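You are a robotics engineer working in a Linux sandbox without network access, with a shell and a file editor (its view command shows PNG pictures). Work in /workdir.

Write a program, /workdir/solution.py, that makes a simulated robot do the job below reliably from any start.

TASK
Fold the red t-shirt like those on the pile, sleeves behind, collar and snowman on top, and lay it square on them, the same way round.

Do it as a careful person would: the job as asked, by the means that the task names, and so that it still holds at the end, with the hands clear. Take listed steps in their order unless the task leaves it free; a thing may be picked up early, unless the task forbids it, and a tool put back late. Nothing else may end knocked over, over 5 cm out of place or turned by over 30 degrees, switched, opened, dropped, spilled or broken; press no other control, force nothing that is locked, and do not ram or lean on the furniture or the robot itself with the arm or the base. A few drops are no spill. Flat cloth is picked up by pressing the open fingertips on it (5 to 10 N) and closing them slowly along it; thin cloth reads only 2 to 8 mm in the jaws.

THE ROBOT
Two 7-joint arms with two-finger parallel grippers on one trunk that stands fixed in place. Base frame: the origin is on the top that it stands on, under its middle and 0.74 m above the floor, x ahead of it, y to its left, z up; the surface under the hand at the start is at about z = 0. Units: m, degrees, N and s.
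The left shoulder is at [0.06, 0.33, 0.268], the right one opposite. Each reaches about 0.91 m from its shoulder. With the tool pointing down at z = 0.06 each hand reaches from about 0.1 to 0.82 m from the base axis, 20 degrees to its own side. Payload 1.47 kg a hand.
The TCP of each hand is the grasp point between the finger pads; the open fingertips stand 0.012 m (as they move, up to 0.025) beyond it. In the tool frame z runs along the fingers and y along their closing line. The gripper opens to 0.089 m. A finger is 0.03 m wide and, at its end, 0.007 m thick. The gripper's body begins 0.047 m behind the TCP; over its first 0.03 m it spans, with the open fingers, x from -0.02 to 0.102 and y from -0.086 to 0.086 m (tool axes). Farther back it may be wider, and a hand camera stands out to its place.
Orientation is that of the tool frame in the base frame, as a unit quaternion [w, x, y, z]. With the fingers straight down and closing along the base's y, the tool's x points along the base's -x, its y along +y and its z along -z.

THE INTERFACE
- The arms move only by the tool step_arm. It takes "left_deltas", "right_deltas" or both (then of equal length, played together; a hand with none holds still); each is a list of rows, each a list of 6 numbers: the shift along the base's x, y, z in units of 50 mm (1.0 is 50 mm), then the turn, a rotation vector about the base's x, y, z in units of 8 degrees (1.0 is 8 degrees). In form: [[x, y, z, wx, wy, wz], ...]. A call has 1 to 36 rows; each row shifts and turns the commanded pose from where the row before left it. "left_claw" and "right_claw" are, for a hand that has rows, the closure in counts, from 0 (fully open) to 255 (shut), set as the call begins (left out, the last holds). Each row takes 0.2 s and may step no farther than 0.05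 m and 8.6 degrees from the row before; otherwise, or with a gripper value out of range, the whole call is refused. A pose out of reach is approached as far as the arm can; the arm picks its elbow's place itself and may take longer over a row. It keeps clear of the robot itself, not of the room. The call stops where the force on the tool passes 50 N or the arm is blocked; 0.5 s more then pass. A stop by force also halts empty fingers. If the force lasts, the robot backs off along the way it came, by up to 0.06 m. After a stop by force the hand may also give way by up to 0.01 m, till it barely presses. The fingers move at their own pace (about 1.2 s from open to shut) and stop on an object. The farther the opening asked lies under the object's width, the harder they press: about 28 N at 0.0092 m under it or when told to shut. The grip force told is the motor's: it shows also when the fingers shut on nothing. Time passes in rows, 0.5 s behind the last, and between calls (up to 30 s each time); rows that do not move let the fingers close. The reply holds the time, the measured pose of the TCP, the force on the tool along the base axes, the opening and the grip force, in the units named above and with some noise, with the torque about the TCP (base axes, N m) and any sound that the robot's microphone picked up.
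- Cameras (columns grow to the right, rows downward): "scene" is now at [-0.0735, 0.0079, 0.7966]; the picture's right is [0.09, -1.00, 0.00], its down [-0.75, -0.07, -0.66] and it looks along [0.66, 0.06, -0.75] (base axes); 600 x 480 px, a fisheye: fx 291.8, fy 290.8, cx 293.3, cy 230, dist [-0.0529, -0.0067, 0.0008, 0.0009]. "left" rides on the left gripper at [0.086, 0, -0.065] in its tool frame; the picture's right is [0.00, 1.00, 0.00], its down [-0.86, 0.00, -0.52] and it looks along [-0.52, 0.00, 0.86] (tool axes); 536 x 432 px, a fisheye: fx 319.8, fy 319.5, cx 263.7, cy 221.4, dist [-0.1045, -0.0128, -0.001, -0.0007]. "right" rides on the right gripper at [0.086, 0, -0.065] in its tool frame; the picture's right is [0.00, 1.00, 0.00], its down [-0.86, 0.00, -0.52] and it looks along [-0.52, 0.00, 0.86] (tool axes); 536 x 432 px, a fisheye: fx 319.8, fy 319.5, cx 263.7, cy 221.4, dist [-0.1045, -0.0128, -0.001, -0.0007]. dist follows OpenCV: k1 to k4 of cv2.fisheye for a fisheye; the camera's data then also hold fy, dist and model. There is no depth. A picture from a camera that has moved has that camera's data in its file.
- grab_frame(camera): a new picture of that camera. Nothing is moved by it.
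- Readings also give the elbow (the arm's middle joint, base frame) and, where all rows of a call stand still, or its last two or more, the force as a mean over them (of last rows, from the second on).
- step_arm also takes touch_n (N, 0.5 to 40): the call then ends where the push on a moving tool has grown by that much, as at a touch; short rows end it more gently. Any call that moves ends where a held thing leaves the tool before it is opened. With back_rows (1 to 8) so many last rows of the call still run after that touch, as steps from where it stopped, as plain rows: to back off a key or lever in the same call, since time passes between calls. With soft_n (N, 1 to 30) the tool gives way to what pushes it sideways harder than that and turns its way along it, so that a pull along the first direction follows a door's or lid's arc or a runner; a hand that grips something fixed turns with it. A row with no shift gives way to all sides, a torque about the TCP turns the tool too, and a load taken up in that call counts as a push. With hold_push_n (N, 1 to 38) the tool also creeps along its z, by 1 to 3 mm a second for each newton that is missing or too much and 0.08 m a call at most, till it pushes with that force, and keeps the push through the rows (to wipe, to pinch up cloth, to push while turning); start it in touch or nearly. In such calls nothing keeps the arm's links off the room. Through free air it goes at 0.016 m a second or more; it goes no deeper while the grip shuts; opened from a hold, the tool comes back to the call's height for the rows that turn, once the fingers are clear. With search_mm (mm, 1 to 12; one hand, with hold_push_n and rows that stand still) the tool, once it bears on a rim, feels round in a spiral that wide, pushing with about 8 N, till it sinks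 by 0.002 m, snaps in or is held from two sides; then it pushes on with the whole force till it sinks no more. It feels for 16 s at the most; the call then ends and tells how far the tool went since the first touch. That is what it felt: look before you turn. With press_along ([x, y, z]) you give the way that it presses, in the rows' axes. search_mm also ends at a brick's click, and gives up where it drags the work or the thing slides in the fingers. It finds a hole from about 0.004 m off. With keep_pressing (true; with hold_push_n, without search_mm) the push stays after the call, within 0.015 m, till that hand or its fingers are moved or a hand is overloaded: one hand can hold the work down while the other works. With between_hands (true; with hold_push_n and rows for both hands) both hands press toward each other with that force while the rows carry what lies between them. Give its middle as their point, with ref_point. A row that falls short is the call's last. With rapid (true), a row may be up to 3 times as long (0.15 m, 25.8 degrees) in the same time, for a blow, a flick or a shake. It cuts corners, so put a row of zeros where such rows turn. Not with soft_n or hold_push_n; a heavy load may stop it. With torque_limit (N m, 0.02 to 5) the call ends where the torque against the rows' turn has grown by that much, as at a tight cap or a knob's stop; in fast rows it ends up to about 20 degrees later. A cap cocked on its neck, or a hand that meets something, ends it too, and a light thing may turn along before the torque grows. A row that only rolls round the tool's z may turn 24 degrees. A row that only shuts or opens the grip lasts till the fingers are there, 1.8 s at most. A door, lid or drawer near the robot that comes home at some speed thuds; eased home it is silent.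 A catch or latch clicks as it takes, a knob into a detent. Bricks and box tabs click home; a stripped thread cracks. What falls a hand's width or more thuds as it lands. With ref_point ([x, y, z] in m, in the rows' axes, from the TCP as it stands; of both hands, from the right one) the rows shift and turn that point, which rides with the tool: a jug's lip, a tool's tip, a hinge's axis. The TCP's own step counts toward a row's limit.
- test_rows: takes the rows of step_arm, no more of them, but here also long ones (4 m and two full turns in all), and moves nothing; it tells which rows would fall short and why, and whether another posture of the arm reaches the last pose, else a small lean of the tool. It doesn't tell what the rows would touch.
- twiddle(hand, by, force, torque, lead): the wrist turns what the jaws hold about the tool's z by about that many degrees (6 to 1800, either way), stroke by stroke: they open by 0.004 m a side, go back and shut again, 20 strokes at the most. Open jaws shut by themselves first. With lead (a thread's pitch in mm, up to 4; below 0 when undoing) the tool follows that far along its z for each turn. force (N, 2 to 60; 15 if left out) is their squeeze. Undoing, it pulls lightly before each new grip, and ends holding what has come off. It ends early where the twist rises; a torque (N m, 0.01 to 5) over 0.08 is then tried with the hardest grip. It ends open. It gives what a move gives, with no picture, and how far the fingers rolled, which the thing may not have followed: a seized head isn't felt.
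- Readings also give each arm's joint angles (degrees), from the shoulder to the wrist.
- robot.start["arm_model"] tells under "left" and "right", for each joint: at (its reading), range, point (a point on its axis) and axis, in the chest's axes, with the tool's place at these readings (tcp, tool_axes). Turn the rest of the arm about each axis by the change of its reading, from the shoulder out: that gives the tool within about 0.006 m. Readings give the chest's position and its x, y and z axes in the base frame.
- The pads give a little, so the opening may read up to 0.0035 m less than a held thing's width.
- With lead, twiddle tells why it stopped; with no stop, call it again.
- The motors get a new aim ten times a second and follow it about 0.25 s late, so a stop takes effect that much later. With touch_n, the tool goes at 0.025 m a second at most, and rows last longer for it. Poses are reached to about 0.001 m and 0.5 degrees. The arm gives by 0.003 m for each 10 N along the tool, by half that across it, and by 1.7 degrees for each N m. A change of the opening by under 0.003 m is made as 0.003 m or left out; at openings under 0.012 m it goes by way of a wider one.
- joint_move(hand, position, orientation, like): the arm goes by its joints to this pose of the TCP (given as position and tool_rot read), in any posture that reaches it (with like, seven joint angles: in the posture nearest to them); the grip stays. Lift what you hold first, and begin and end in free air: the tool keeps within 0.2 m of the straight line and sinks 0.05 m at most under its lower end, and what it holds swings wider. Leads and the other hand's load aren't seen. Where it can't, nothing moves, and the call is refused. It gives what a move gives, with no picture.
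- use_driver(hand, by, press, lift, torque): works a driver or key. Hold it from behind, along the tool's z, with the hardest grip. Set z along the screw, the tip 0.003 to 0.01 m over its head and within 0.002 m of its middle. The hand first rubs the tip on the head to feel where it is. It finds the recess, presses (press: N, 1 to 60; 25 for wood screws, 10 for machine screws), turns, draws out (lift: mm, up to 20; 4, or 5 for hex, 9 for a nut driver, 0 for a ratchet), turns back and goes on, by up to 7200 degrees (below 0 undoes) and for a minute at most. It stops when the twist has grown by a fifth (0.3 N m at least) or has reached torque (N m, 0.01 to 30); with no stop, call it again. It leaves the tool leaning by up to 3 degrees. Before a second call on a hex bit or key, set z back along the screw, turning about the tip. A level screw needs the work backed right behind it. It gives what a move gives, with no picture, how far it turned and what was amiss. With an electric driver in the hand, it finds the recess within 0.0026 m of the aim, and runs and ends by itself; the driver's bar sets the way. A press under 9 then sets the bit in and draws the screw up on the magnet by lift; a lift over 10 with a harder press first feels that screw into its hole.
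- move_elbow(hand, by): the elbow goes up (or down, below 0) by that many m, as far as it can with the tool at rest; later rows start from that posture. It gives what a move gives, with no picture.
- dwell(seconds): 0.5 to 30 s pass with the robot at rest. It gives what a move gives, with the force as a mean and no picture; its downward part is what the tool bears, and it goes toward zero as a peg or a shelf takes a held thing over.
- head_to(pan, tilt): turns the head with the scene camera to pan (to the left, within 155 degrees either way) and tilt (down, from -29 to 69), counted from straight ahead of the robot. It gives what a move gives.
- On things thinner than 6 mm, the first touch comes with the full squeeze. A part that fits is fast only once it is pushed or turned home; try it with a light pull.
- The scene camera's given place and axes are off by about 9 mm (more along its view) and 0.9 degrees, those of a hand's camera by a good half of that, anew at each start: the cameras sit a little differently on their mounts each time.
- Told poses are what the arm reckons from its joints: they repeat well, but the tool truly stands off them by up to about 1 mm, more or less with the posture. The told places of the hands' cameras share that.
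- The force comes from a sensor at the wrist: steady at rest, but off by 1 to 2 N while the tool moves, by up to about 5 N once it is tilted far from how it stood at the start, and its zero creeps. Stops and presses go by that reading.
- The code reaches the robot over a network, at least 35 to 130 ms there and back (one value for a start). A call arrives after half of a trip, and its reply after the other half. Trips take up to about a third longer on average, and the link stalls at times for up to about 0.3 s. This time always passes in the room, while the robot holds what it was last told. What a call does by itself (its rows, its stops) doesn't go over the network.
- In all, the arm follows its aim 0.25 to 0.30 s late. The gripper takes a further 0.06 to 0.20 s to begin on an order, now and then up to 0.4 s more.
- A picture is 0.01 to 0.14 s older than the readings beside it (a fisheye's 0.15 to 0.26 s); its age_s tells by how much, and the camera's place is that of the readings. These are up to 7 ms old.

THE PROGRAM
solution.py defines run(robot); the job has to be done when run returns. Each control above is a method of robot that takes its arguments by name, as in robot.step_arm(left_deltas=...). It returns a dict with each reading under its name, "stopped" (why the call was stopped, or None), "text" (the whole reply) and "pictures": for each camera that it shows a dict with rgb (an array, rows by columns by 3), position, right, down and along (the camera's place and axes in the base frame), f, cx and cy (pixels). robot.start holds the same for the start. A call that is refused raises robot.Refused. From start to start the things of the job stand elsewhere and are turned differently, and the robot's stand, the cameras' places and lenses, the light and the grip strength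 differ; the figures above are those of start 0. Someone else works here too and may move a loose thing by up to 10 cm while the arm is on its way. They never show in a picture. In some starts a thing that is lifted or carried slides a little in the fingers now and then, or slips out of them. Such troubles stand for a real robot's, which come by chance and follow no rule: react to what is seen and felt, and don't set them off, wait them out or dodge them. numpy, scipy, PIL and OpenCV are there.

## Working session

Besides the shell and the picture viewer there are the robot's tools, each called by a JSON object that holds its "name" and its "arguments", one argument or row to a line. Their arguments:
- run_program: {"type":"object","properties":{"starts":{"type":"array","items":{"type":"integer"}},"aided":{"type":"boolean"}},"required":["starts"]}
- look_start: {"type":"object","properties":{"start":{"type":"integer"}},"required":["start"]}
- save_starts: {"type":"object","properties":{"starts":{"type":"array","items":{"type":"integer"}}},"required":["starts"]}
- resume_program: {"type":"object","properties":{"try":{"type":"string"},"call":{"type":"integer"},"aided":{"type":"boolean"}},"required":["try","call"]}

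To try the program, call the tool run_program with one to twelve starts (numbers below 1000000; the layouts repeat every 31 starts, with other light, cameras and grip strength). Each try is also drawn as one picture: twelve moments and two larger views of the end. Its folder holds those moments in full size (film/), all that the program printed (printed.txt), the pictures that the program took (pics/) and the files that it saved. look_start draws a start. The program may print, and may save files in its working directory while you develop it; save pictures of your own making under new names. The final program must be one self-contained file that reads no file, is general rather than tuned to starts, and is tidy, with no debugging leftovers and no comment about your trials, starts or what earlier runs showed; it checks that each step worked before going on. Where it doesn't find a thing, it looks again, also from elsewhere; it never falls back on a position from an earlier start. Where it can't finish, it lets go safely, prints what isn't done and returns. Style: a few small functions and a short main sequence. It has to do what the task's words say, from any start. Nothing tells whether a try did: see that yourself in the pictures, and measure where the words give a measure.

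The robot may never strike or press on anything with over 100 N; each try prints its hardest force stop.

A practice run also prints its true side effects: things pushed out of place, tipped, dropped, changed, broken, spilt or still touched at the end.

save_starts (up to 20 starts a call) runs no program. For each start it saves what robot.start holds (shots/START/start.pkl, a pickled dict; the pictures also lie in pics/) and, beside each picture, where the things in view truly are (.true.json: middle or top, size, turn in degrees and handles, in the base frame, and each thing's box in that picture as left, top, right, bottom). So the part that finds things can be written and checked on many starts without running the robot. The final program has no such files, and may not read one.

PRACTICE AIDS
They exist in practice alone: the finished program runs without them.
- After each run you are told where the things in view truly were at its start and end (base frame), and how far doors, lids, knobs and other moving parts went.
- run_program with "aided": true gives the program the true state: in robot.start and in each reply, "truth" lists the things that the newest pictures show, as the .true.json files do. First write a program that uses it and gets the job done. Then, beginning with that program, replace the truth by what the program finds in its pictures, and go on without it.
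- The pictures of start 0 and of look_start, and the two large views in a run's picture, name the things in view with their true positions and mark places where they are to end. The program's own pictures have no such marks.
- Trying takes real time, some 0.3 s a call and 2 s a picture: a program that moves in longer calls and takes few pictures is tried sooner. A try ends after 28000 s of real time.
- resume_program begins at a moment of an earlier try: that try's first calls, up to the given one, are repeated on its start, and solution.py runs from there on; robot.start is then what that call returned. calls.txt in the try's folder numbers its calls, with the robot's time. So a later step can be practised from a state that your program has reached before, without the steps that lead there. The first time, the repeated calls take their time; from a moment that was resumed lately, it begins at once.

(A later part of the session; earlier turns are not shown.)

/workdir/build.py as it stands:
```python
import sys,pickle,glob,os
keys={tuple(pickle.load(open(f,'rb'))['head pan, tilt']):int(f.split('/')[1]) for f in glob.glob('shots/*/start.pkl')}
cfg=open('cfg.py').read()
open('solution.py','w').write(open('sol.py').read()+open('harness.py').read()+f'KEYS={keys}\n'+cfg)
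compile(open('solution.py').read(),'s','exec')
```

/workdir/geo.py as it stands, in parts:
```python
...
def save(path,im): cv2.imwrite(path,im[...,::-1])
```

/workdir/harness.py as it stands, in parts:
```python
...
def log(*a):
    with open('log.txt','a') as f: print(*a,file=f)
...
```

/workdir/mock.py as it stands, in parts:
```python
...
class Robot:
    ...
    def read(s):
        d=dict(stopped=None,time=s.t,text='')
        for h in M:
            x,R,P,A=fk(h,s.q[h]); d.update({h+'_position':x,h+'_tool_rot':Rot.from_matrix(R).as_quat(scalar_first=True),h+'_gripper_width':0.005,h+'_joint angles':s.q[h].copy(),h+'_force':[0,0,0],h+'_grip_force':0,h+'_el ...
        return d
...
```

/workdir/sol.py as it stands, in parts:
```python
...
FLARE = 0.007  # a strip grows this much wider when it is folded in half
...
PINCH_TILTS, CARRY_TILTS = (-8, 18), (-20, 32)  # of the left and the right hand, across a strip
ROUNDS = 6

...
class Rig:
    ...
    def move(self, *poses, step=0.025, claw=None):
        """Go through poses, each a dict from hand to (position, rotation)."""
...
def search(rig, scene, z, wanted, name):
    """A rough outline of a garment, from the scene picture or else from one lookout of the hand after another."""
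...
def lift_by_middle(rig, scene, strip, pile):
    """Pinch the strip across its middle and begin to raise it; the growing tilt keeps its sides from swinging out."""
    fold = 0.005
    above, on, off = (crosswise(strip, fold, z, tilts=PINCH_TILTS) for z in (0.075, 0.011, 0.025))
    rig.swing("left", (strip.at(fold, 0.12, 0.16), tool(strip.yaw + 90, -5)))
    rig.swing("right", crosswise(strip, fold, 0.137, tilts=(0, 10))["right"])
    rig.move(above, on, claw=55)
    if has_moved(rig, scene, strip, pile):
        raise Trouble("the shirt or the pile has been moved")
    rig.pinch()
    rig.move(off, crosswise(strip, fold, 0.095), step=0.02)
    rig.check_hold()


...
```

{"name": "run_program", "arguments": {
  "starts": [32,36,45,47,50,26,1,5,18,20,29,55],
  "aided": true
}}

```text
start 32: the program ran to its end; ended at 131 s after 82 calls; force stops 0; side effects: none; picture: runs/050_start32/film.png
truly, at the start (base frame, m): red t-shirt middle [0.255, 0.02, 0.002], its own corners (two of the hem, then the upper outer ends) [[0.473, -0.113, 0.002], [0.446, 0.187, 0.003], [0.134, 0.24, 0.003], [0.174, -0.219, 0.003]], the middle of its top edge [0.076, 0.004, 0.002], 100% lying open; folded red t-shirt middle [0.25, 0.424, 0.051], turned 70.0 degrees; folded red t-shirt middle [0.256, 0.431, 0.03], turned 71.0 degrees; folded red t-shirt middle [0.25, 0.427, 0.01], turned 68.0 degrees; yarn peg middle [0.253, -0.47, 0.065], turned 90.0 degrees; yarn peg middle [0.197, -0.47, 0.065], turned 90.0 degrees
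truly, at the end (base frame, m): red t-shirt middle [0.26, 0.424, 0.079], its own corners (two of the hem, then the upper outer ends) [[0.186, 0.431, 0.065], [0.203, 0.495, 0.067], [0.243, 0.441, 0.065], [0.21, 0.478, 0.078]], the middle of its top edge [0.18, 0.462, 0.063], 25% lying open; yarn peg middle [0.253, -0.47, 0.065], turned 90.0 degrees; folded red t-shirt middle [0.25, 0.424, 0.051], turned 70.0 degrees; yarn peg middle [0.197, -0.47, 0.065], turned 90.0 degrees; yarn peg middle [0.253, -0.525, 0.065], turned 90.0 degrees; folded red t-shirt middle [0.256, 0.431, 0.03], turned 71.0 degrees; yarn peg middle [0.197, -0.525, 0.065], turned 90.0 degrees; folded red t-shirt middle [0.25, 0.427, 0.01], turned 68.0 degrees; peg block middle [0.225, -0.54, 0.015], turned 90.0 degrees; swift arm middle [0.37, -0.58, 0.008], turned 90.0 degrees
Done: the shirt lies folded on the pile.

start 36: the program ran to its end; ended at 130 s after 82 calls; force stops 0; side effects: none; picture: runs/050_start36/film.png
truly, at the start (base frame, m): red t-shirt middle [0.255, -0.03, 0.002], its own corners (two of the hem, then the upper outer ends) [[0.473, -0.163, 0.002], [0.446, 0.137, 0.003], [0.134, 0.19, 0.003], [0.174, -0.269, 0.003]], the middle of its top edge [0.076, -0.046, 0.002], 100% lying open; folded red t-shirt middle [0.314, 0.307, 0.051], turned 64.0 degrees; folded red t-shirt middle [0.322, 0.313, 0.03], turned 65.0 degrees; folded red t-shirt middle [0.315, 0.31, 0.01], turned 62.0 degrees; yarn peg middle [0.253, -0.52, 0.065], turned 90.0 degrees; yarn peg middle [0.197, -0.52, 0.065], turned 90.0 degrees; yarn peg middle [0.253, -0.575, 0.065], turned 90.0 degrees
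truly, at the end (base frame, m): red t-shirt middle [0.322, 0.301, 0.076], its own corners (two of the hem, then the upper outer ends) [[0.239, 0.324, 0.066], [0.25, 0.346, 0.071], [0.292, 0.345, 0.07], [0.309, 0.357, 0.081]], the middle of its top edge [0.233, 0.343, 0.07], 27% lying open; folded red t-shirt middle [0.314, 0.306, 0.051], turned 64.0 degrees; yarn peg middle [0.253, -0.52, 0.065], turned 90.0 degrees; folded red t-shirt middle [0.322, 0.313, 0.03], turned 65.0 degrees; yarn peg middle [0.197, -0.52, 0.065], turned 90.0 degrees; folded red t-shirt middle [0.315, 0.31, 0.01], turned 63.0 degrees; yarn peg middle [0.253, -0.575, 0.065], turned 90.0 degrees; yarn peg middle [0.197, -0.575, 0.065], turned 90.0 degrees; peg block middle [0.225, -0.59, 0.015], turned 90.0 degrees; swift arm middle [0.37, -0.63, 0.008], turned 90.0 degrees
Done: the shirt lies folded on the pile.

start 45: the program ran to its end; ended at 133 s after 82 calls; force stops 0; side effects: none; picture: runs/050_start45/film.png
truly, at the start (base frame, m): red t-shirt middle [0.255, -0.03, 0.002], its own corners (two of the hem, then the upper outer ends) [[0.473, -0.163, 0.002], [0.446, 0.137, 0.003], [0.134, 0.19, 0.003], [0.174, -0.269, 0.003]], the middle of its top edge [0.076, -0.046, 0.002], 100% lying open; folded red t-shirt middle [0.354, 0.3, 0.051], turned 103.0 degrees; folded red t-shirt middle [0.354, 0.303, 0.03], turned 104.0 degrees; folded red t-shirt middle [0.35, 0.296, 0.01], turned 101.0 degrees; yarn peg middle [0.253, -0.52, 0.065], turned 90.0 degrees; yarn peg middle [0.197, -0.52, 0.065], turned 90.0 degrees; yarn peg middle [0.253, -0.575, 0.065], turned 90.0 degrees
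truly, at the end (base frame, m): red t-shirt middle [0.363, 0.302, 0.076], its own corners (two of the hem, then the upper outer ends) [[0.27, 0.253, 0.072], [0.277, 0.292, 0.071], [0.312, 0.315, 0.074], [0.325, 0.345, 0.084]], the middle of its top edge [0.272, 0.278, 0.076], 25% lying open; folded red t-shirt middle [0.354, 0.3, 0.051], turned 103.0 degrees; yarn peg middle [0.253, -0.52, 0.065], turned 90.0 degrees; folded red t-shirt middle [0.354, 0.303, 0.03], turned 104.0 degrees; yarn peg middle [0.197, -0.52, 0.065], turned 90.0 degrees; folded red t-shirt middle [0.35, 0.296, 0.01], turned 101.0 degrees; yarn peg middle [0.253, -0.575, 0.065], turned 90.0 degrees; yarn peg middle [0.197, -0.575, 0.065], turned 90.0 degrees; peg block middle [0.225, -0.59, 0.015], turned 90.0 degrees; swift arm middle [0.37, -0.63, 0.008], turned 90.0 degrees
Done: the shirt lies folded on the pile.

start 47: the program ran to its end; ended at 133 s after 82 calls; force stops 0; side effects: none; picture: runs/050_start47/film.png
truly, at the start (base frame, m): red t-shirt middle [0.255, -0.03, 0.002], its own corners (two of the hem, then the upper outer ends) [[0.473, -0.163, 0.002], [0.446, 0.137, 0.003], [0.134, 0.19, 0.003], [0.174, -0.269, 0.003]], the middle of its top edge [0.076, -0.046, 0.002], 100% lying open; folded red t-shirt middle [0.276, 0.336, 0.051], turned 121.0 degrees; folded red t-shirt middle [0.275, 0.346, 0.03], turned 122.0 degrees; folded red t-shirt middle [0.274, 0.337, 0.01], turned 120.0 degrees; yarn peg middle [0.253, -0.52, 0.065], turned 90.0 degrees; yarn peg middle [0.197, -0.52, 0.065], turned 90.0 degrees
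truly, at the end (base frame, m): red t-shirt middle [0.285, 0.34, 0.074], its own corners (two of the hem, then the upper outer ends) [[0.217, 0.266, 0.068], [0.186, 0.318, 0.068], [0.263, 0.298, 0.072], [0.232, 0.374, 0.076]], the middle of its top edge [0.205, 0.288, 0.069], 27% lying open; folded red t-shirt middle [0.276, 0.337, 0.051], turned 121.0 degrees; yarn peg middle [0.253, -0.52, 0.065], turned 90.0 degrees; folded red t-shirt middle [0.275, 0.347, 0.03], turned 122.0 degrees; yarn peg middle [0.197, -0.52, 0.065], turned 90.0 degrees; folded red t-shirt middle [0.274, 0.337, 0.01], turned 120.0 degrees; yarn peg middle [0.253, -0.575, 0.065], turned 90.0 degrees; yarn peg middle [0.197, -0.575, 0.065], turned 90.0 degrees; peg block middle [0.225, -0.59, 0.015], turned 90.0 degrees; swift arm middle [0.37, -0.63, 0.008], turned 90.0 degrees
Done: the shirt lies folded on the pile.

start 50: the program ran to its end; ended at 132 s after 82 calls; force stops 0; side effects: none; picture: runs/050_start50/film.png
truly, at the start (base frame, m): red t-shirt middle [0.255, -0.03, 0.002], its own corners (two of the hem, then the upper outer ends) [[0.473, -0.163, 0.002], [0.446, 0.137, 0.003], [0.134, 0.19, 0.003], [0.174, -0.269, 0.003]], the middle of its top edge [0.076, -0.046, 0.002], 100% lying open; folded red t-shirt middle [0.343, 0.379, 0.051], turned 87.0 degrees; folded red t-shirt middle [0.343, 0.386, 0.03], turned 88.0 degrees; yarn peg middle [0.253, -0.52, 0.065], turned 90.0 degrees; folded red t-shirt middle [0.338, 0.38, 0.01], turned 86.0 degrees; yarn peg middle [0.197, -0.52, 0.065], turned 90.0 degrees; yarn peg middle [0.253, -0.575, 0.065], turned 90.0 degrees; yarn peg middle [0.197, -0.575, 0.065], turned 90.0 degrees;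 swift arm middle [0.37, -0.63, 0.008], turned 90.0 degrees
truly, at the end (base frame, m): red t-shirt middle [0.355, 0.378, 0.074], its own corners (two of the hem, then the upper outer ends) [[0.246, 0.35, 0.066], [0.258, 0.41, 0.071], [0.328, 0.337, 0.07], [0.337, 0.438, 0.076]], the middle of its top edge [0.261, 0.377, 0.069], 25% lying open; folded red t-shirt middle [0.343, 0.379, 0.051], turned 87.0 degrees; yarn peg middle [0.253, -0.52, 0.065], turned 90.0 degrees; folded red t-shirt middle [0.343, 0.386, 0.03], turned 88.0 degrees; yarn peg middle [0.197, -0.52, 0.065], turned 90.0 degrees; folded red t-shirt middle [0.338, 0.38, 0.01], turned 86.0 degrees; yarn peg middle [0.253, -0.575, 0.065], turned 90.0 degrees; yarn peg middle [0.197, -0.575, 0.065], turned 90.0 degrees; peg block middle [0.225, -0.59, 0.015], turned 90.0 degrees; swift arm middle [0.37, -0.63, 0.008], turned 90.0 degrees
Done: the shirt lies folded on the pile.

start 26: the program ran to its end; ended at 139 s after 82 calls; force stops 0; side effects: none; picture: runs/050_start26/film.png
truly, at the start (base frame, m): red t-shirt middle [0.255, -0.03, 0.002], its own corners (two of the hem, then the upper outer ends) [[0.473, -0.163, 0.002], [0.446, 0.137, 0.003], [0.134, 0.19, 0.003], [0.174, -0.269, 0.003]], the middle of its top edge [0.076, -0.046, 0.002], 100% lying open; folded red t-shirt middle [0.286, 0.363, 0.051], turned 62.0 degrees; folded red t-shirt middle [0.295, 0.369, 0.03], turned 63.0 degrees; folded red t-shirt middle [0.287, 0.365, 0.01], turned 60.0 degrees; yarn peg middle [0.253, -0.52, 0.065], turned 90.0 degrees; yarn peg middle [0.197, -0.52, 0.065], turned 90.0 degrees; yarn peg middle [0.253, -0.575, 0.065], turned 90.0 degrees
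truly, at the end (base frame, m): red t-shirt middle [0.295, 0.359, 0.075], its own corners (two of the hem, then the upper outer ends) [[0.193, 0.381, 0.066], [0.223, 0.434, 0.074], [0.261, 0.387, 0.066], [0.292, 0.411, 0.077]], the middle of its top edge [0.212, 0.401, 0.069], 26% lying open; folded red t-shirt middle [0.286, 0.363, 0.051], turned 62.0 degrees; yarn peg middle [0.253, -0.52, 0.065], turned 90.0 degrees; folded red t-shirt middle [0.295, 0.369, 0.03], turned 63.0 degrees; yarn peg middle [0.197, -0.52, 0.065], turned 90.0 degrees; folded red t-shirt middle [0.287, 0.365, 0.01], turned 60.0 degrees; yarn peg middle [0.253, -0.575, 0.065], turned 90.0 degrees; yarn peg middle [0.197, -0.575, 0.065], turned 90.0 degrees; peg block middle [0.225, -0.59, 0.015], turned 90.0 degrees; swift arm middle [0.37, -0.63, 0.008], turned 90.0 degrees
Done: the shirt lies folded on the pile.

start 1: the program ran to its end; ended at 129 s after 82 calls; force stops 0; side effects: none; picture: runs/050_start1/film.png
truly, at the start (base frame, m): red t-shirt middle [0.255, 0.02, 0.002], its own corners (two of the hem, then the upper outer ends) [[0.473, -0.113, 0.002], [0.446, 0.187, 0.003], [0.134, 0.24, 0.003], [0.174, -0.219, 0.003]], the middle of its top edge [0.076, 0.004, 0.002], 100% lying open; folded red t-shirt middle [0.25, 0.424, 0.051], turned 70.0 degrees; folded red t-shirt middle [0.256, 0.431, 0.03], turned 71.0 degrees; folded red t-shirt middle [0.25, 0.427, 0.01], turned 68.0 degrees
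truly, at the end (base frame, m): red t-shirt middle [0.257, 0.422, 0.075], its own corners (two of the hem, then the upper outer ends) [[0.16, 0.408, 0.065], [0.194, 0.469, 0.078], [0.21, 0.437, 0.077], [0.203, 0.449, 0.083]], the middle of its top edge [0.17, 0.458, 0.064], 30% lying open; yarn peg middle [0.253, -0.47, 0.065], turned 90.0 degrees; folded red t-shirt middle [0.251, 0.424, 0.051], turned 70.0 degrees; yarn peg middle [0.197, -0.47, 0.065], turned 90.0 degrees; yarn peg middle [0.253, -0.525, 0.065], turned 90.0 degrees; folded red t-shirt middle [0.257, 0.431, 0.03], turned 71.0 degrees; yarn peg middle [0.197, -0.525, 0.065], turned 90.0 degrees; folded red t-shirt middle [0.25, 0.427, 0.01], turned 69.0 degrees; peg block middle [0.225, -0.54, 0.015], turned 90.0 degrees; swift arm middle [0.37, -0.58, 0.008], turned 90.0 degrees
Not done: the shirt lies folded on the pile, but is out of square by 2.6 cm.

start 5: the program ran to its end; ended at 133 s after 82 calls; force stops 0; side effects: none; picture: runs/050_start5/film.png
truly, at the start (base frame, m): red t-shirt middle [0.255, -0.03, 0.002], its own corners (two of the hem, then the upper outer ends) [[0.473, -0.163, 0.002], [0.446, 0.137, 0.003], [0.134, 0.19, 0.003], [0.174, -0.269, 0.003]], the middle of its top edge [0.076, -0.046, 0.002], 100% lying open; folded red t-shirt middle [0.314, 0.307, 0.051], turned 64.0 degrees; folded red t-shirt middle [0.322, 0.313, 0.03], turned 65.0 degrees; folded red t-shirt middle [0.315, 0.31, 0.01], turned 62.0 degrees; yarn peg middle [0.253, -0.52, 0.065], turned 90.0 degrees; yarn peg middle [0.197, -0.52, 0.065], turned 90.0 degrees; yarn peg middle [0.253, -0.575, 0.065], turned 90.0 degrees
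truly, at the end (base frame, m): red t-shirt middle [0.321, 0.306, 0.077], its own corners (two of the hem, then the upper outer ends) [[0.231, 0.321, 0.07], [0.25, 0.356, 0.069], [0.285, 0.33, 0.07], [0.299, 0.367, 0.08]], the middle of its top edge [0.237, 0.345, 0.072], 25% lying open; folded red t-shirt middle [0.314, 0.307, 0.051], turned 64.0 degrees; yarn peg middle [0.253, -0.52, 0.065], turned 90.0 degrees; folded red t-shirt middle [0.322, 0.313, 0.03], turned 65.0 degrees; yarn peg middle [0.197, -0.52, 0.065], turned 90.0 degrees; folded red t-shirt middle [0.315, 0.31, 0.01], turned 63.0 degrees; yarn peg middle [0.253, -0.575, 0.065], turned 90.0 degrees; yarn peg middle [0.197, -0.575, 0.065], turned 90.0 degrees; peg block middle [0.225, -0.59, 0.015], turned 90.0 degrees; swift arm middle [0.37, -0.63, 0.008], turned 90.0 degrees
Done: the shirt lies folded on the pile.

start 18: the program ran to its end; ended at 137 s after 82 calls; force stops 0; side effects: none; picture: runs/050_start18/film.png
truly, at the start (base frame, m): red t-shirt middle [0.255, -0.03, 0.002], its own corners (two of the hem, then the upper outer ends) [[0.473, -0.163, 0.002], [0.446, 0.137, 0.003], [0.134, 0.19, 0.003], [0.174, -0.269, 0.003]], the middle of its top edge [0.076, -0.046, 0.002], 100% lying open; folded red t-shirt middle [0.348, 0.279, 0.051], turned 80.0 degrees; folded red t-shirt middle [0.351, 0.286, 0.03], turned 81.0 degrees; folded red t-shirt middle [0.345, 0.281, 0.01], turned 78.0 degrees; yarn peg middle [0.253, -0.52, 0.065], turned 90.0 degrees; yarn peg middle [0.197, -0.52, 0.065], turned 90.0 degrees; yarn peg middle [0.253, -0.575, 0.065], turned 90.0 degrees; yarn peg middle [0.197, -0.575, 0.065], turned 90.0 degrees
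truly, at the end (base frame, m): red t-shirt middle [0.36, 0.274, 0.074], its own corners (two of the hem, then the upper outer ends) [[0.253, 0.254, 0.067], [0.266, 0.324, 0.07], [0.326, 0.245, 0.07], [0.347, 0.328, 0.075]], the middle of its top edge [0.271, 0.281, 0.069], 26% lying open; folded red t-shirt middle [0.348, 0.279, 0.051], turned 80.0 degrees; yarn peg middle [0.253, -0.52, 0.065], turned 90.0 degrees; folded red t-shirt middle [0.351, 0.286, 0.03], turned 81.0 degrees; yarn peg middle [0.197, -0.52, 0.065], turned 90.0 degrees; folded red t-shirt middle [0.345, 0.281, 0.01], turned 78.0 degrees; yarn peg middle [0.253, -0.575, 0.065], turned 90.0 degrees; yarn peg middle [0.197, -0.575, 0.065], turned 90.0 degrees; peg block middle [0.225, -0.59, 0.015], turned 90.0 degrees; swift arm middle [0.37, -0.63, 0.008], turned 90.0 degrees
Done: the shirt lies folded on the pile.

start 20: the program ran to its end; ended at 132 s after 82 calls; force stops 0; side effects: none; picture: runs/050_start20/film.png
truly, at the start (base frame, m): red t-shirt middle [0.255, -0.03, 0.002], its own corners (two of the hem, then the upper outer ends) [[0.473, -0.163, 0.002], [0.446, 0.137, 0.003], [0.134, 0.19, 0.003], [0.174, -0.269, 0.003]], the middle of its top edge [0.076, -0.046, 0.002], 100% lying open; folded red t-shirt middle [0.28, 0.35, 0.051], turned 112.0 degrees; folded red t-shirt middle [0.279, 0.354, 0.03], turned 113.0 degrees; folded red t-shirt middle [0.276, 0.345, 0.01], turned 110.0 degrees; yarn peg middle [0.253, -0.52, 0.065], turned 90.0 degrees; yarn peg middle [0.197, -0.52, 0.065], turned 90.0 degrees; yarn peg middle [0.253, -0.575, 0.065], turned 90.0 degrees
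truly, at the end (base frame, m): red t-shirt middle [0.285, 0.352, 0.074], its own corners (two of the hem, then the upper outer ends) [[0.208, 0.289, 0.072], [0.195, 0.342, 0.072], [0.239, 0.358, 0.069], [0.214, 0.331, 0.074]], the middle of its top edge [0.194, 0.329, 0.074], 28% lying open; folded red t-shirt middle [0.28, 0.35, 0.051], turned 112.0 degrees; yarn peg middle [0.253, -0.52, 0.065], turned 90.0 degrees; folded red t-shirt middle [0.279, 0.354, 0.03], turned 113.0 degrees; yarn peg middle [0.197, -0.52, 0.065], turned 90.0 degrees; folded red t-shirt middle [0.276, 0.345, 0.01], turned 110.0 degrees; yarn peg middle [0.253, -0.575, 0.065], turned 90.0 degrees; yarn peg middle [0.197, -0.575, 0.065], turned 90.0 degrees; peg block middle [0.225, -0.59, 0.015], turned 90.0 degrees; swift arm middle [0.37, -0.63, 0.008], turned 90.0 degrees
Done: the shirt lies folded on the pile.

start 29: the program ran to its end; ended at 134 s after 82 calls; force stops 0; side effects: none; picture: runs/050_start29/film.png
truly, at the start (base frame, m): red t-shirt middle [0.255, -0.03, 0.002], its own corners (two of the hem, then the upper outer ends) [[0.473, -0.163, 0.002], [0.446, 0.137, 0.003], [0.134, 0.19, 0.003], [0.174, -0.269, 0.003]], the middle of its top edge [0.076, -0.046, 0.002], 100% lying open; yarn peg middle [0.253, -0.52, 0.065], turned 90.0 degrees; folded red t-shirt middle [0.327, 0.375, 0.051], turned 99.0 degrees; folded red t-shirt middle [0.327, 0.379, 0.03], turned 101.0 degrees; yarn peg middle [0.197, -0.52, 0.065], turned 90.0 degrees; folded red t-shirt middle [0.323, 0.372, 0.01], turned 98.0 degrees; yarn peg middle [0.253, -0.575, 0.065], turned 90.0 degrees; yarn peg middle [0.197, -0.575, 0.065], turned 90.0 degrees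; swift arm middle [0.37, -0.63, 0.008], turned 90.0 degrees
truly, at the end (base frame, m): red t-shirt middle [0.338, 0.377, 0.073], its own corners (two of the hem, then the upper outer ends) [[0.249, 0.331, 0.068], [0.242, 0.383, 0.069], [0.301, 0.356, 0.068], [0.28, 0.385, 0.072]], the middle of its top edge [0.246, 0.37, 0.076], 28% lying open; folded red t-shirt middle [0.329, 0.374, 0.051], turned 101.0 degrees; yarn peg middle [0.253, -0.52, 0.065], turned 90.0 degrees; folded red t-shirt middle [0.329, 0.377, 0.03], turned 102.0 degrees; yarn peg middle [0.197, -0.52, 0.065], turned 90.0 degrees; folded red t-shirt middle [0.325, 0.37, 0.01], turned 99.0 degrees; yarn peg middle [0.253, -0.575, 0.065], turned 90.0 degrees; yarn peg middle [0.197, -0.575, 0.065], turned 90.0 degrees; peg block middle [0.225, -0.59, 0.015], turned 90.0 degrees; swift arm middle [0.37, -0.63, 0.008], turned 90.0 degrees
Not done: the shirt lies folded on the pile, but is out of square by 2.5 cm.

start 55: the program ran to its end; ended at 136 s after 82 calls; force stops 0; side effects: none; picture: runs/050_start55/film.png
truly, at the start (base frame, m): red t-shirt middle [0.255, -0.03, 0.002], its own corners (two of the hem, then the upper outer ends) [[0.473, -0.163, 0.002], [0.446, 0.137, 0.003], [0.134, 0.19, 0.003], [0.174, -0.269, 0.003]], the middle of its top edge [0.076, -0.046, 0.002], 100% lying open; folded red t-shirt middle [0.272, 0.386, 0.051], turned 115.0 degrees; folded red t-shirt middle [0.272, 0.392, 0.03], turned 116.0 degrees; folded red t-shirt middle [0.269, 0.383, 0.01], turned 114.0 degrees; yarn peg middle [0.253, -0.52, 0.065], turned 90.0 degrees; yarn peg middle [0.197, -0.52, 0.065], turned 90.0 degrees
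truly, at the end (base frame, m): red t-shirt middle [0.279, 0.39, 0.075], its own corners (two of the hem, then the upper outer ends) [[0.21, 0.33, 0.073], [0.18, 0.379, 0.071], [0.231, 0.376, 0.066], [0.216, 0.39, 0.084]], the middle of its top edge [0.21, 0.333, 0.076], 26% lying open; folded red t-shirt middle [0.273, 0.386, 0.051], turned 115.0 degrees; yarn peg middle [0.253, -0.52, 0.065], turned 90.0 degrees; folded red t-shirt middle [0.272, 0.392, 0.03], turned 116.0 degrees; yarn peg middle [0.197, -0.52, 0.065], turned 90.0 degrees; folded red t-shirt middle [0.269, 0.383, 0.01], turned 114.0 degrees; yarn peg middle [0.253, -0.575, 0.065], turned 90.0 degrees; yarn peg middle [0.197, -0.575, 0.065], turned 90.0 degrees; peg block middle [0.225, -0.59, 0.015], turned 90.0 degrees; swift arm middle [0.37, -0.63, 0.008], turned 90.0 degrees
Done: the shirt lies folded on the pile.
```

```bash
cd /workdir && python3 uv.py 050 && python3 pr.py 050 && grep -h "    !" runs/050*/log.txt | sort | uniq -c; for n in 1 29 55 20 32; do echo $n; grep step_arm runs/050_start$n/log.txt | tail -13 | head -11 | python3 -c "
import sys,re
for l in sys.stdin: print(' ',l.split()[0],*re.findall(r'(?:Fx|Fz|w)-?[\d.]+',l),end=';')
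print()"; done
```

```text
050_1   L 87 91 99 104 99 R 80 84 89 92 95 | u -91 106 m 20 0 fill 0.84 | strip L 95 92 77 R 67 78 75
050_5   L 81 82 84 83 82 R 77 76 73 75 76 | u -98 98 m 21 0 fill 0.91 | strip L 89 81 67 R 69 75 82
050_18  L 86 88 91 91 92 R 73 71 80 80 83 | u -90 98 m 24 -3 fill 0.88 | strip L 88 91 72 R 70 73 73
050_20  L 80 80 85 87 85 R 78 78 91 99 99 | u -109 88 m 6 2 fill 0.83 | strip L 93 87 72 R 67 71 77
050_26  L 86 87 89 89 89 R 80 78 87 88 87 | u -106 96 m 19 0 fill 0.89 | strip L 93 86 73 R 74 78 83
050_29  L 84 87 89 94 95 R 80 75 87 96 97 | u -90 99 m 27 2 fill 0.85 | strip L 82 87 71 R 72 75 77
050_32  L 88 89 91 94 96 R 82 80 78 79 78 | u -103 99 m 15 3 fill 0.89 | strip L 97 93 76 R 73 75 79
050_36  L 88 89 91 90 88 R 85 85 89 90 89 | u -106 98 m 9 -2 fill 0.91 | strip L 91 87 76 R 78 79 82
050_45  L 76 77 79 79 76 R 83 77 83 85 86 | u -110 85 m 8 -6 fill 0.89 | strip L 84 82 71 R 68 73 79
050_47  L 81 81 86 84 83 R 81 75 80 82 85 | u -106 89 m 9 -1 fill 0.90 | strip L 87 83 72 R 75 74 74
050_50  L 88 89 91 90 90 R 75 76 80 78 79 | u -93 104 m 29 -2 fill 0.90 | strip L 91 91 72 R 68 72 77
050_55  L 83 83 86 86 86 R 85 80 77 80 81 | u -89 109 m 37 0 fill 0.92 | strip L 94 87 76 R 78 78 78
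   mean L [84. 85. 88. 89. 88.] R [80. 78. 83. 85. 86.] flare sd [3.9 7.7]
      1     ! right hand out of reach, approached as far as the arm can: row 1 (row 1: the arm would meet the other arm; short by 0.004 m and 0.0 degrees)
      1     ! right hand out of reach, approached as far as the arm can: row 2 (row 2: the arm would meet the other arm; short by 0.007 m and 0.0 degrees)
1
  54 Fx-0.3 Fz6.6 w0.0703 Fx-0.5 Fz7.4 w0.0703;  55 Fx0.1 Fz6.3 w0.0072 Fx-0.4 Fz8.6 w0.0072;  56 Fx0.2 Fz-0.2 w0.0072 Fx0.2 Fz1.1 w0.0068;  57 Fx0.2 Fz-0.6 w0.0072 Fx0.3 Fz1.1 w0.0068;  58 Fx0.1 Fz-0.2 w0.0068 Fx1.5 Fz1.2 w0.0065;  60 Fx0.0 Fz-0.1 w0.0068 Fx1.4 Fz1.1 w0.0065;  61 Fx0.0 Fz-0.3 w0.0068 Fx1.1 Fz1.1 w0.0065;  62 Fx0.3 Fz-0.4 w0.0068 Fx0.9 Fz1.3 w0.0065;  63 Fx-0.3 Fz0.5 w0.0068 Fx0.2 Fz3.2 w0.0068;  64 Fx0.4 Fz0.5 w0.03 Fx1.0 Fz1.9 w0.0296;  65 Fx-0.3 Fz0.0 w0.03 Fx0.1 Fz1.5 w0.0296;
29
  54 Fx-0.9 Fz7.6 w0.0705 Fx0.0 Fz7.2 w0.0708;  55 Fx0.3 Fz7.1 w0.0075 Fx-0.3 Fz7.1 w0.0081;  56 Fx0.1 Fz-0.2 w0.0072 Fx1.1 Fz-1.9 w0.0075;  57 Fx0.1 Fz-0.4 w0.0072 Fx1.1 Fz-1.7 w0.0075;  58 Fx1.6 Fz-0.2 w0.0072 Fx0.1 Fz-1.2 w0.0072;  60 Fx1.4 Fz-0.3 w0.0072 Fx0.0 Fz-1.2 w0.0072;  61 Fx1.7 Fz-0.1 w0.0072 Fx0.0 Fz-0.9 w0.0072;  62 Fx1.1 Fz-0.1 w0.0072 Fx0.2 Fz-0.9 w0.0072;  63 Fx0.9 Fz0.0 w0.0072 Fx-1.1 Fz1.8 w0.0081;  64 Fx0.8 Fz0.1 w0.0291 Fx0.6 Fz1.4 w0.03;  65 Fx0.5 Fz0.7 w0.0291 Fx0.8 Fz-1.4 w0.03;
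55
  54 Fx-0.8 Fz7.3 w0.0698 Fx-0.1 Fz7.7 w0.0706;  55 Fx0.4 Fz6.8 w0.0079 Fx0.5 Fz8.0 w0.0076;  56 Fx0.3 Fz-0.3 w0.0072 Fx-0.3 Fz-0.1 w0.0076;  57 Fx0.5 Fz-0.2 w0.0072 Fx-0.4 Fz0.1 w0.0076;  58 Fx1.7 Fz0.2 w0.0072 Fx-1.1 Fz-0.3 w0.0072;  60 Fx1.4 Fz0.0 w0.0072 Fx-1.3 Fz-0.2 w0.0072;  61 Fx0.9 Fz0.1 w0.0072 Fx-1.0 Fz-0.2 w0.0072;  62 Fx0.9 Fz0.2 w0.0072 Fx-1.2 Fz0.0 w0.0068;  63 Fx0.5 Fz0.0 w0.0072 Fx-2.6 Fz3.9 w0.0072;  64 Fx0.2 Fz0.0 w0.0292 Fx0.0 Fz0.2 w0.0292;  65 Fx0.2 Fz0.1 w0.0292 Fx-0.4 Fz0.1 w0.0292;
20
  54 Fx-1.4 Fz7.2 w0.0704 Fx0.1 Fz6.6 w0.0704;  55 Fx-0.1 Fz5.4 w0.0084 Fx0.4 Fz6.2 w0.008;  56 Fx-0.1 Fz-0.4 w0.008 Fx0.0 Fz0.1 w0.008;  57 Fx-0.3 Fz-0.6 w0.008 Fx0.5 Fz0.1 w0.008;  58 Fx0.5 Fz0.1 w0.0076 Fx-0.2 Fz-0.1 w0.0076;  60 Fx0.0 Fz0.3 w0.0076 Fx0.2 Fz0.2 w0.0076;  61 Fx0.1 Fz-0.1 w0.0076 Fx0.0 Fz0.1 w0.0076;  62 Fx0.2 Fz0.1 w0.0076 Fx0.1 Fz0.0 w0.0071;  63 Fx0.0 Fz0.1 w0.0076 Fx-0.5 Fz1.8 w0.0076;  64 Fx-0.2 Fz0.2 w0.0295 Fx0.5 Fz0.8 w0.0295;  65 Fx-0.2 Fz0.0 w0.0295 Fx0.2 Fz0.3 w0.0295;
32
  54 Fx-0.3 Fz6.8 w0.0701 Fx0.3 Fz6.5 w0.0703;  55 Fx0.1 Fz6.4 w0.0077 Fx1.6 Fz5.4 w0.0077;  56 Fx0.3 Fz-0.3 w0.0077 Fx0.4 Fz0.2 w0.0077;  57 Fx0.5 Fz-0.4 w0.0072 Fx0.0 Fz0.5 w0.0077;  58 Fx-1.8 Fz0.6 w0.0072 Fx2.2 Fz-0.4 w0.0072;  60 Fx-1.6 Fz1.1 w0.0072 Fx2.0 Fz-0.2 w0.0072;  61 Fx-2.1 Fz-0.1 w0.0072 Fx2.6 Fz-0.4 w0.0072;  62 Fx-2.2 Fz0.4 w0.0072 Fx3.2 Fz0.7 w0.0072;  63 Fx-2.3 Fz0.5 w0.0072 Fx1.7 Fz2.1 w0.0072;  64 Fx0.1 Fz0.8 w0.0293 Fx0.8 Fz0.0 w0.0293;  65 Fx0.1 Fz0.8 w0.0293 Fx0.6 Fz-0.4 w0.0293;
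```

View /workdir/tmp/e.png

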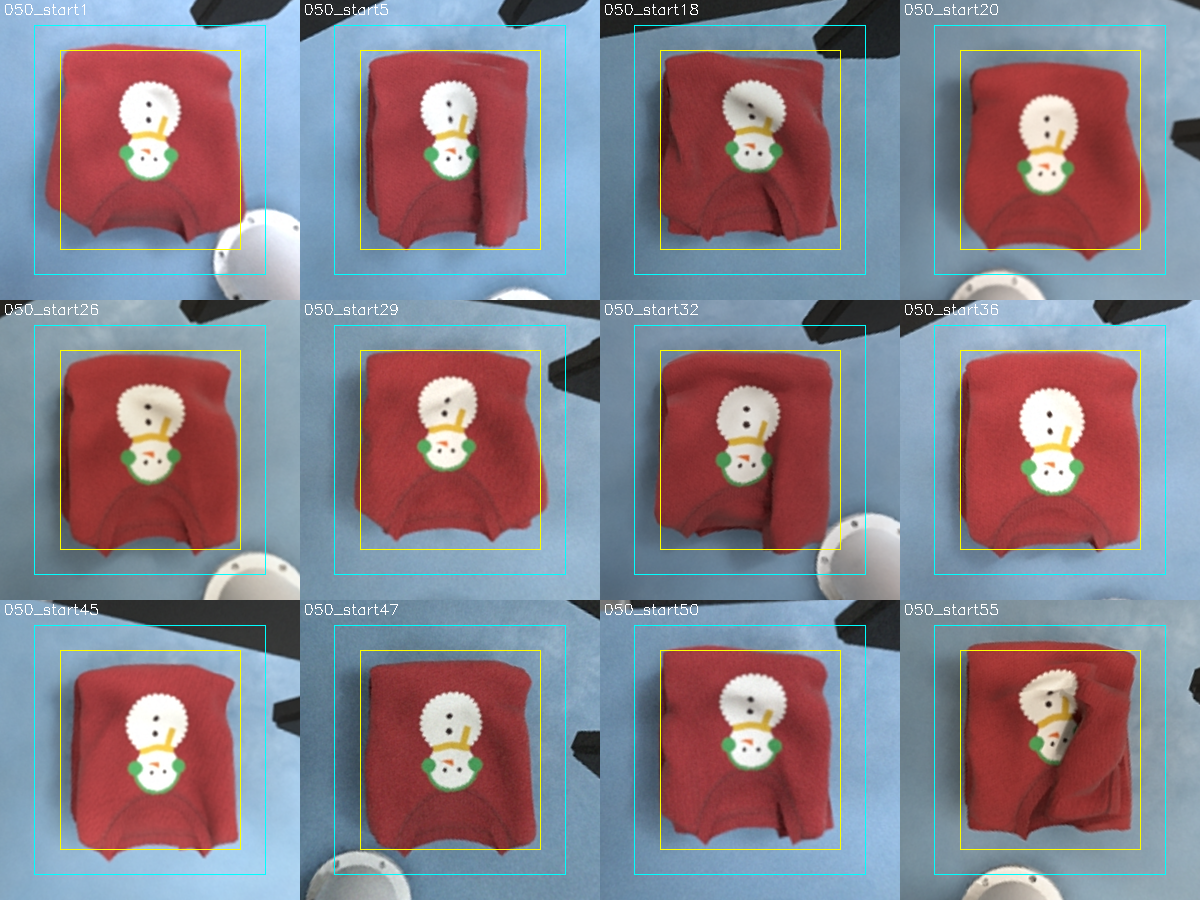

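```bash
cd /workdir && cat > cor.py <<'EOF'
import sys,glob,re,json,numpy as np,pr,geo,sol
rows=[]
for pat in sys.argv[1:]:
  for d in sorted(glob.glob(f'runs/{pat}_start*'),key=lambda d:int(d.split('start')[1])):
    L=open(d+'/log.txt').read().split('\n')
    S={l.split()[1]:json.loads(l.split(None,2)[2]) for l in L if l.startswith('   S ')}
    if 'end' not in S: continue
    v=eval(L[0][8:]); tl=v.get('CARRY_TILTS',(v.get('lt1'),32))
    i=[k for k,l in enumerate(L) if l.startswith('   S strip')][0]
    st=[l for l in L[i:] if 'step_arm' in l]
    f=lambda l,k:[float(x) for x in re.findall(' '+k+r'(-?[\d.]+)',l)]
    z=lambda l:[eval(x)[2] for x in re.findall(r'[lr] (\[.*?\])',l)]
    sl=[l for l in L[:i] if 'top=0.012' in l][-1]; W=float(re.search(r' W=([\d.]+)',sl).group(1)); mv=eval(re.search(r'motif=(\[.*?\])',sl).group(1))[1]
    o,E=pr.one(d); E=E*1000
    sp=[int(x) for x in re.findall(r'-?\d+',o.split('strip')[1])]
    rows.append([int(pat),int(d.split('start')[1]),tl[1],W*1000,mv*1000,sp[4],sp[5]-sp[4],sp[3]-sp[4],S['strip'][0][1],S['up'][0][1]-S['strip'][0][1],S['up'][3][1]-S['strip'][3][1],S['up'][2][1]-S['strip'][2][1],f(st[2],'w')[1]*1e4,f(st[2],'g')[1],z(st[1])[1]*1000,z(st[2])[1]*1000,f(st[2],'Fz')[1],-E[3:,1].min()+E[0,1],E[3:,0].max()-E[0,0]])
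A=np.array(rows); N='run start tilt W mv Rmid Rsh Rhem hR dhR dsR dsL w g z1 z2 Fz flR flL'.split()
np.save('tmp/cor.npy',A)
print(*N)
for r in A[np.argsort(A[:,9])]: print(*np.round(r).astype(int))
C=np.corrcoef(A.T)
for k in ('dhR','flR','flL'): print(k,{n:round(c,2) for n,c in zip(N,C[N.index(k)].tolist()) if abs(c)>0.25})
EOF
python3 cor.py 045 046 049 050
```

```text
run start tilt W mv Rmid Rsh Rhem hR dhR dsR dsL w g z1 z2 Fz flR flL
46 33 32 166 -8 70 4 -2 -33 -29 -1 63 80 16 26 32 8 16 7
49 55 39 166 -3 78 0 -3 -28 -25 -7 58 86 28 27 34 6 18 6
50 18 46 164 -5 73 0 -3 -24 -23 -8 15 76 26 26 32 5 10 6
49 78 39 158 -2 77 0 -2 -23 -20 -11 44 84 25 26 32 8 23 9
45 12 32 161 -7 74 5 -5 -25 -18 -19 37 76 26 26 32 7 9 22
46 7 32 155 -2 75 4 -1 -26 -9 6 72 79 28 25 32 7 8 6
45 16 32 159 -3 76 -4 0 -26 -6 -2 32 80 24 26 32 7 14 12
45 43 32 155 -3 72 4 -1 -29 -5 -3 49 92 28 26 32 6 6 4
45 37 32 160 -4 72 0 -3 -26 -3 -3 32 79 28 26 33 7 13 13
50 26 52 164 0 78 5 -4 -27 -1 -9 67 88 24 26 33 6 8 3
46 32 32 157 -3 77 0 -1 -27 -1 -25 46 77 22 26 32 5 13 11
46 43 32 157 -6 72 1 -3 -21 1 0 36 92 28 26 32 8 0 15
45 33 32 161 -4 74 1 -4 -31 3 -5 37 73 23 26 32 9 18 16
49 71 39 163 -6 75 1 -2 -24 4 0 47 93 28 26 33 5 4 6
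46 9 32 158 -6 72 6 -3 -23 4 0 57 91 22 26 32 6 12 8
46 39 32 158 -2 71 7 -5 -30 5 -5 49 71 26 26 32 6 5 14
46 12 32 158 -4 76 2 -4 -24 5 2 76 83 27 27 32 7 3 10
45 24 32 163 -7 72 -3 -1 -31 5 -20 53 84 28 26 32 6 20 12
46 16 32 165 -7 74 -2 2 -31 6 -9 89 76 26 26 32 9 14 -1
46 1 32 155 -5 71 3 -4 -19 6 1 78 91 27 26 33 6 -1 6
46 35 32 159 -4 74 0 -1 -24 7 -2 5 83 28 27 33 9 2 -2
46 37 32 163 -5 71 1 -1 -25 7 1 21 79 28 26 32 6 2 9
50 5 46 159 2 75 7 -6 -27 7 -5 72 79 26 26 32 7 -1 2
45 7 32 159 -3 73 4 -3 -27 8 -3 96 83 24 26 32 8 4 3
49 10 46 161 -1 74 5 -6 -26 9 -24 19 75 23 26 33 6 13 3
50 47 52 162 -2 74 0 1 -27 9 -4 42 75 27 26 33 6 4 3
50 45 52 156 -2 73 6 -5 -22 9 -5 85 84 19 26 32 8 3 3
46 24 32 157 -7 71 1 -1 -23 9 -5 68 76 27 26 32 7 17 5
49 54 39 159 -4 72 5 -4 -25 10 -3 86 81 25 26 33 7 11 5
50 50 52 160 -4 72 5 -4 -27 11 -2 19 88 22 26 33 6 4 2
45 1 32 157 -5 72 0 -2 -18 12 -1 57 87 28 27 33 6 4 6
45 9 32 158 -4 74 3 -1 -30 12 -34 45 79 16 26 32 6 19 13
50 29 46 161 -3 75 2 -3 -27 12 -36 40 81 20 26 32 7 17 11
50 55 46 165 -2 78 0 0 -30 14 0 71 76 26 27 33 8 -4 3
49 15 46 165 -2 75 2 -1 -31 14 3 71 72 24 26 32 7 5 3
50 36 52 164 -1 79 3 -1 -32 16 -3 83 89 28 25 32 8 5 2
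49 9 46 164 -5 74 -1 -5 -30 16 2 74 84 22 27 33 9 -2 7
49 72 39 161 -4 74 5 -4 -29 16 -22 66 80 28 26 32 7 6 10
45 39 32 153 -2 71 4 -5 -24 17 5 53 76 24 26 33 6 4 15
50 20 46 164 -2 71 6 -4 -32 18 -12 79 80 21 26 32 6 21 7
45 32 32 166 -4 76 2 -3 -34 19 -7 91 79 24 26 32 8 14 7
45 35 32 158 -2 74 0 -2 -29 20 -4 19 81 26 26 33 7 -2 9
49 24 46 161 -6 73 0 -2 -29 20 -5 75 88 28 26 32 8 16 8
49 23 46 165 -3 76 -1 -3 -31 21 -1 74 79 18 26 32 6 -1 6
50 1 46 171 -5 78 -3 -11 -51 25 -39 41 72 26 26 32 9 15 17
49 77 39 161 -3 75 3 -4 -27 25 4 70 88 28 26 32 7 2 6
50 32 52 167 -5 75 4 -2 -34 27 -1 72 77 20 26 32 5 -3 8
49 16 46 164 -5 74 1 -3 -32 28 1 86 85 27 27 32 6 4 3
dhR {'tilt': 0.33, 'hR': -0.33, 'dhR': 1.0, 'dsL': 0.31, 'flR': -0.37}
flR {'dhR': -0.37, 'dsR': -0.54, 'flR': 1.0, 'flL': 0.28}
flL {'run': -0.39, 'tilt': -0.39, 'mv': -0.27, 'Rhem': -0.35, 'dsR': -0.37, 'dsL': -0.31, 'w': -0.25, 'flR': 0.28, 'flL': 1.0}
```

```bash
cd /workdir && python3 - <<'EOF'
s=open('sol.py').read()
s=s.replace("rig.move(above, on, claw=55)","rig.move(above, on, claw=STRIP_CLAW)").replace("ROUNDS = 6","STRIP_CLAW = 55\nROUNDS = 6")
open('sol.py','w').write(s)
EOF
cat > cfg.py <<'EOF'
COMMON=dict(FLARE=0.011,CARRY_TILTS=(-20,33),STRIP_CLAW=0)
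VARIANTS={}
TRACE=['nearest','measure_pile']
EOF
python3 build.py
```

```text
(no output)
```

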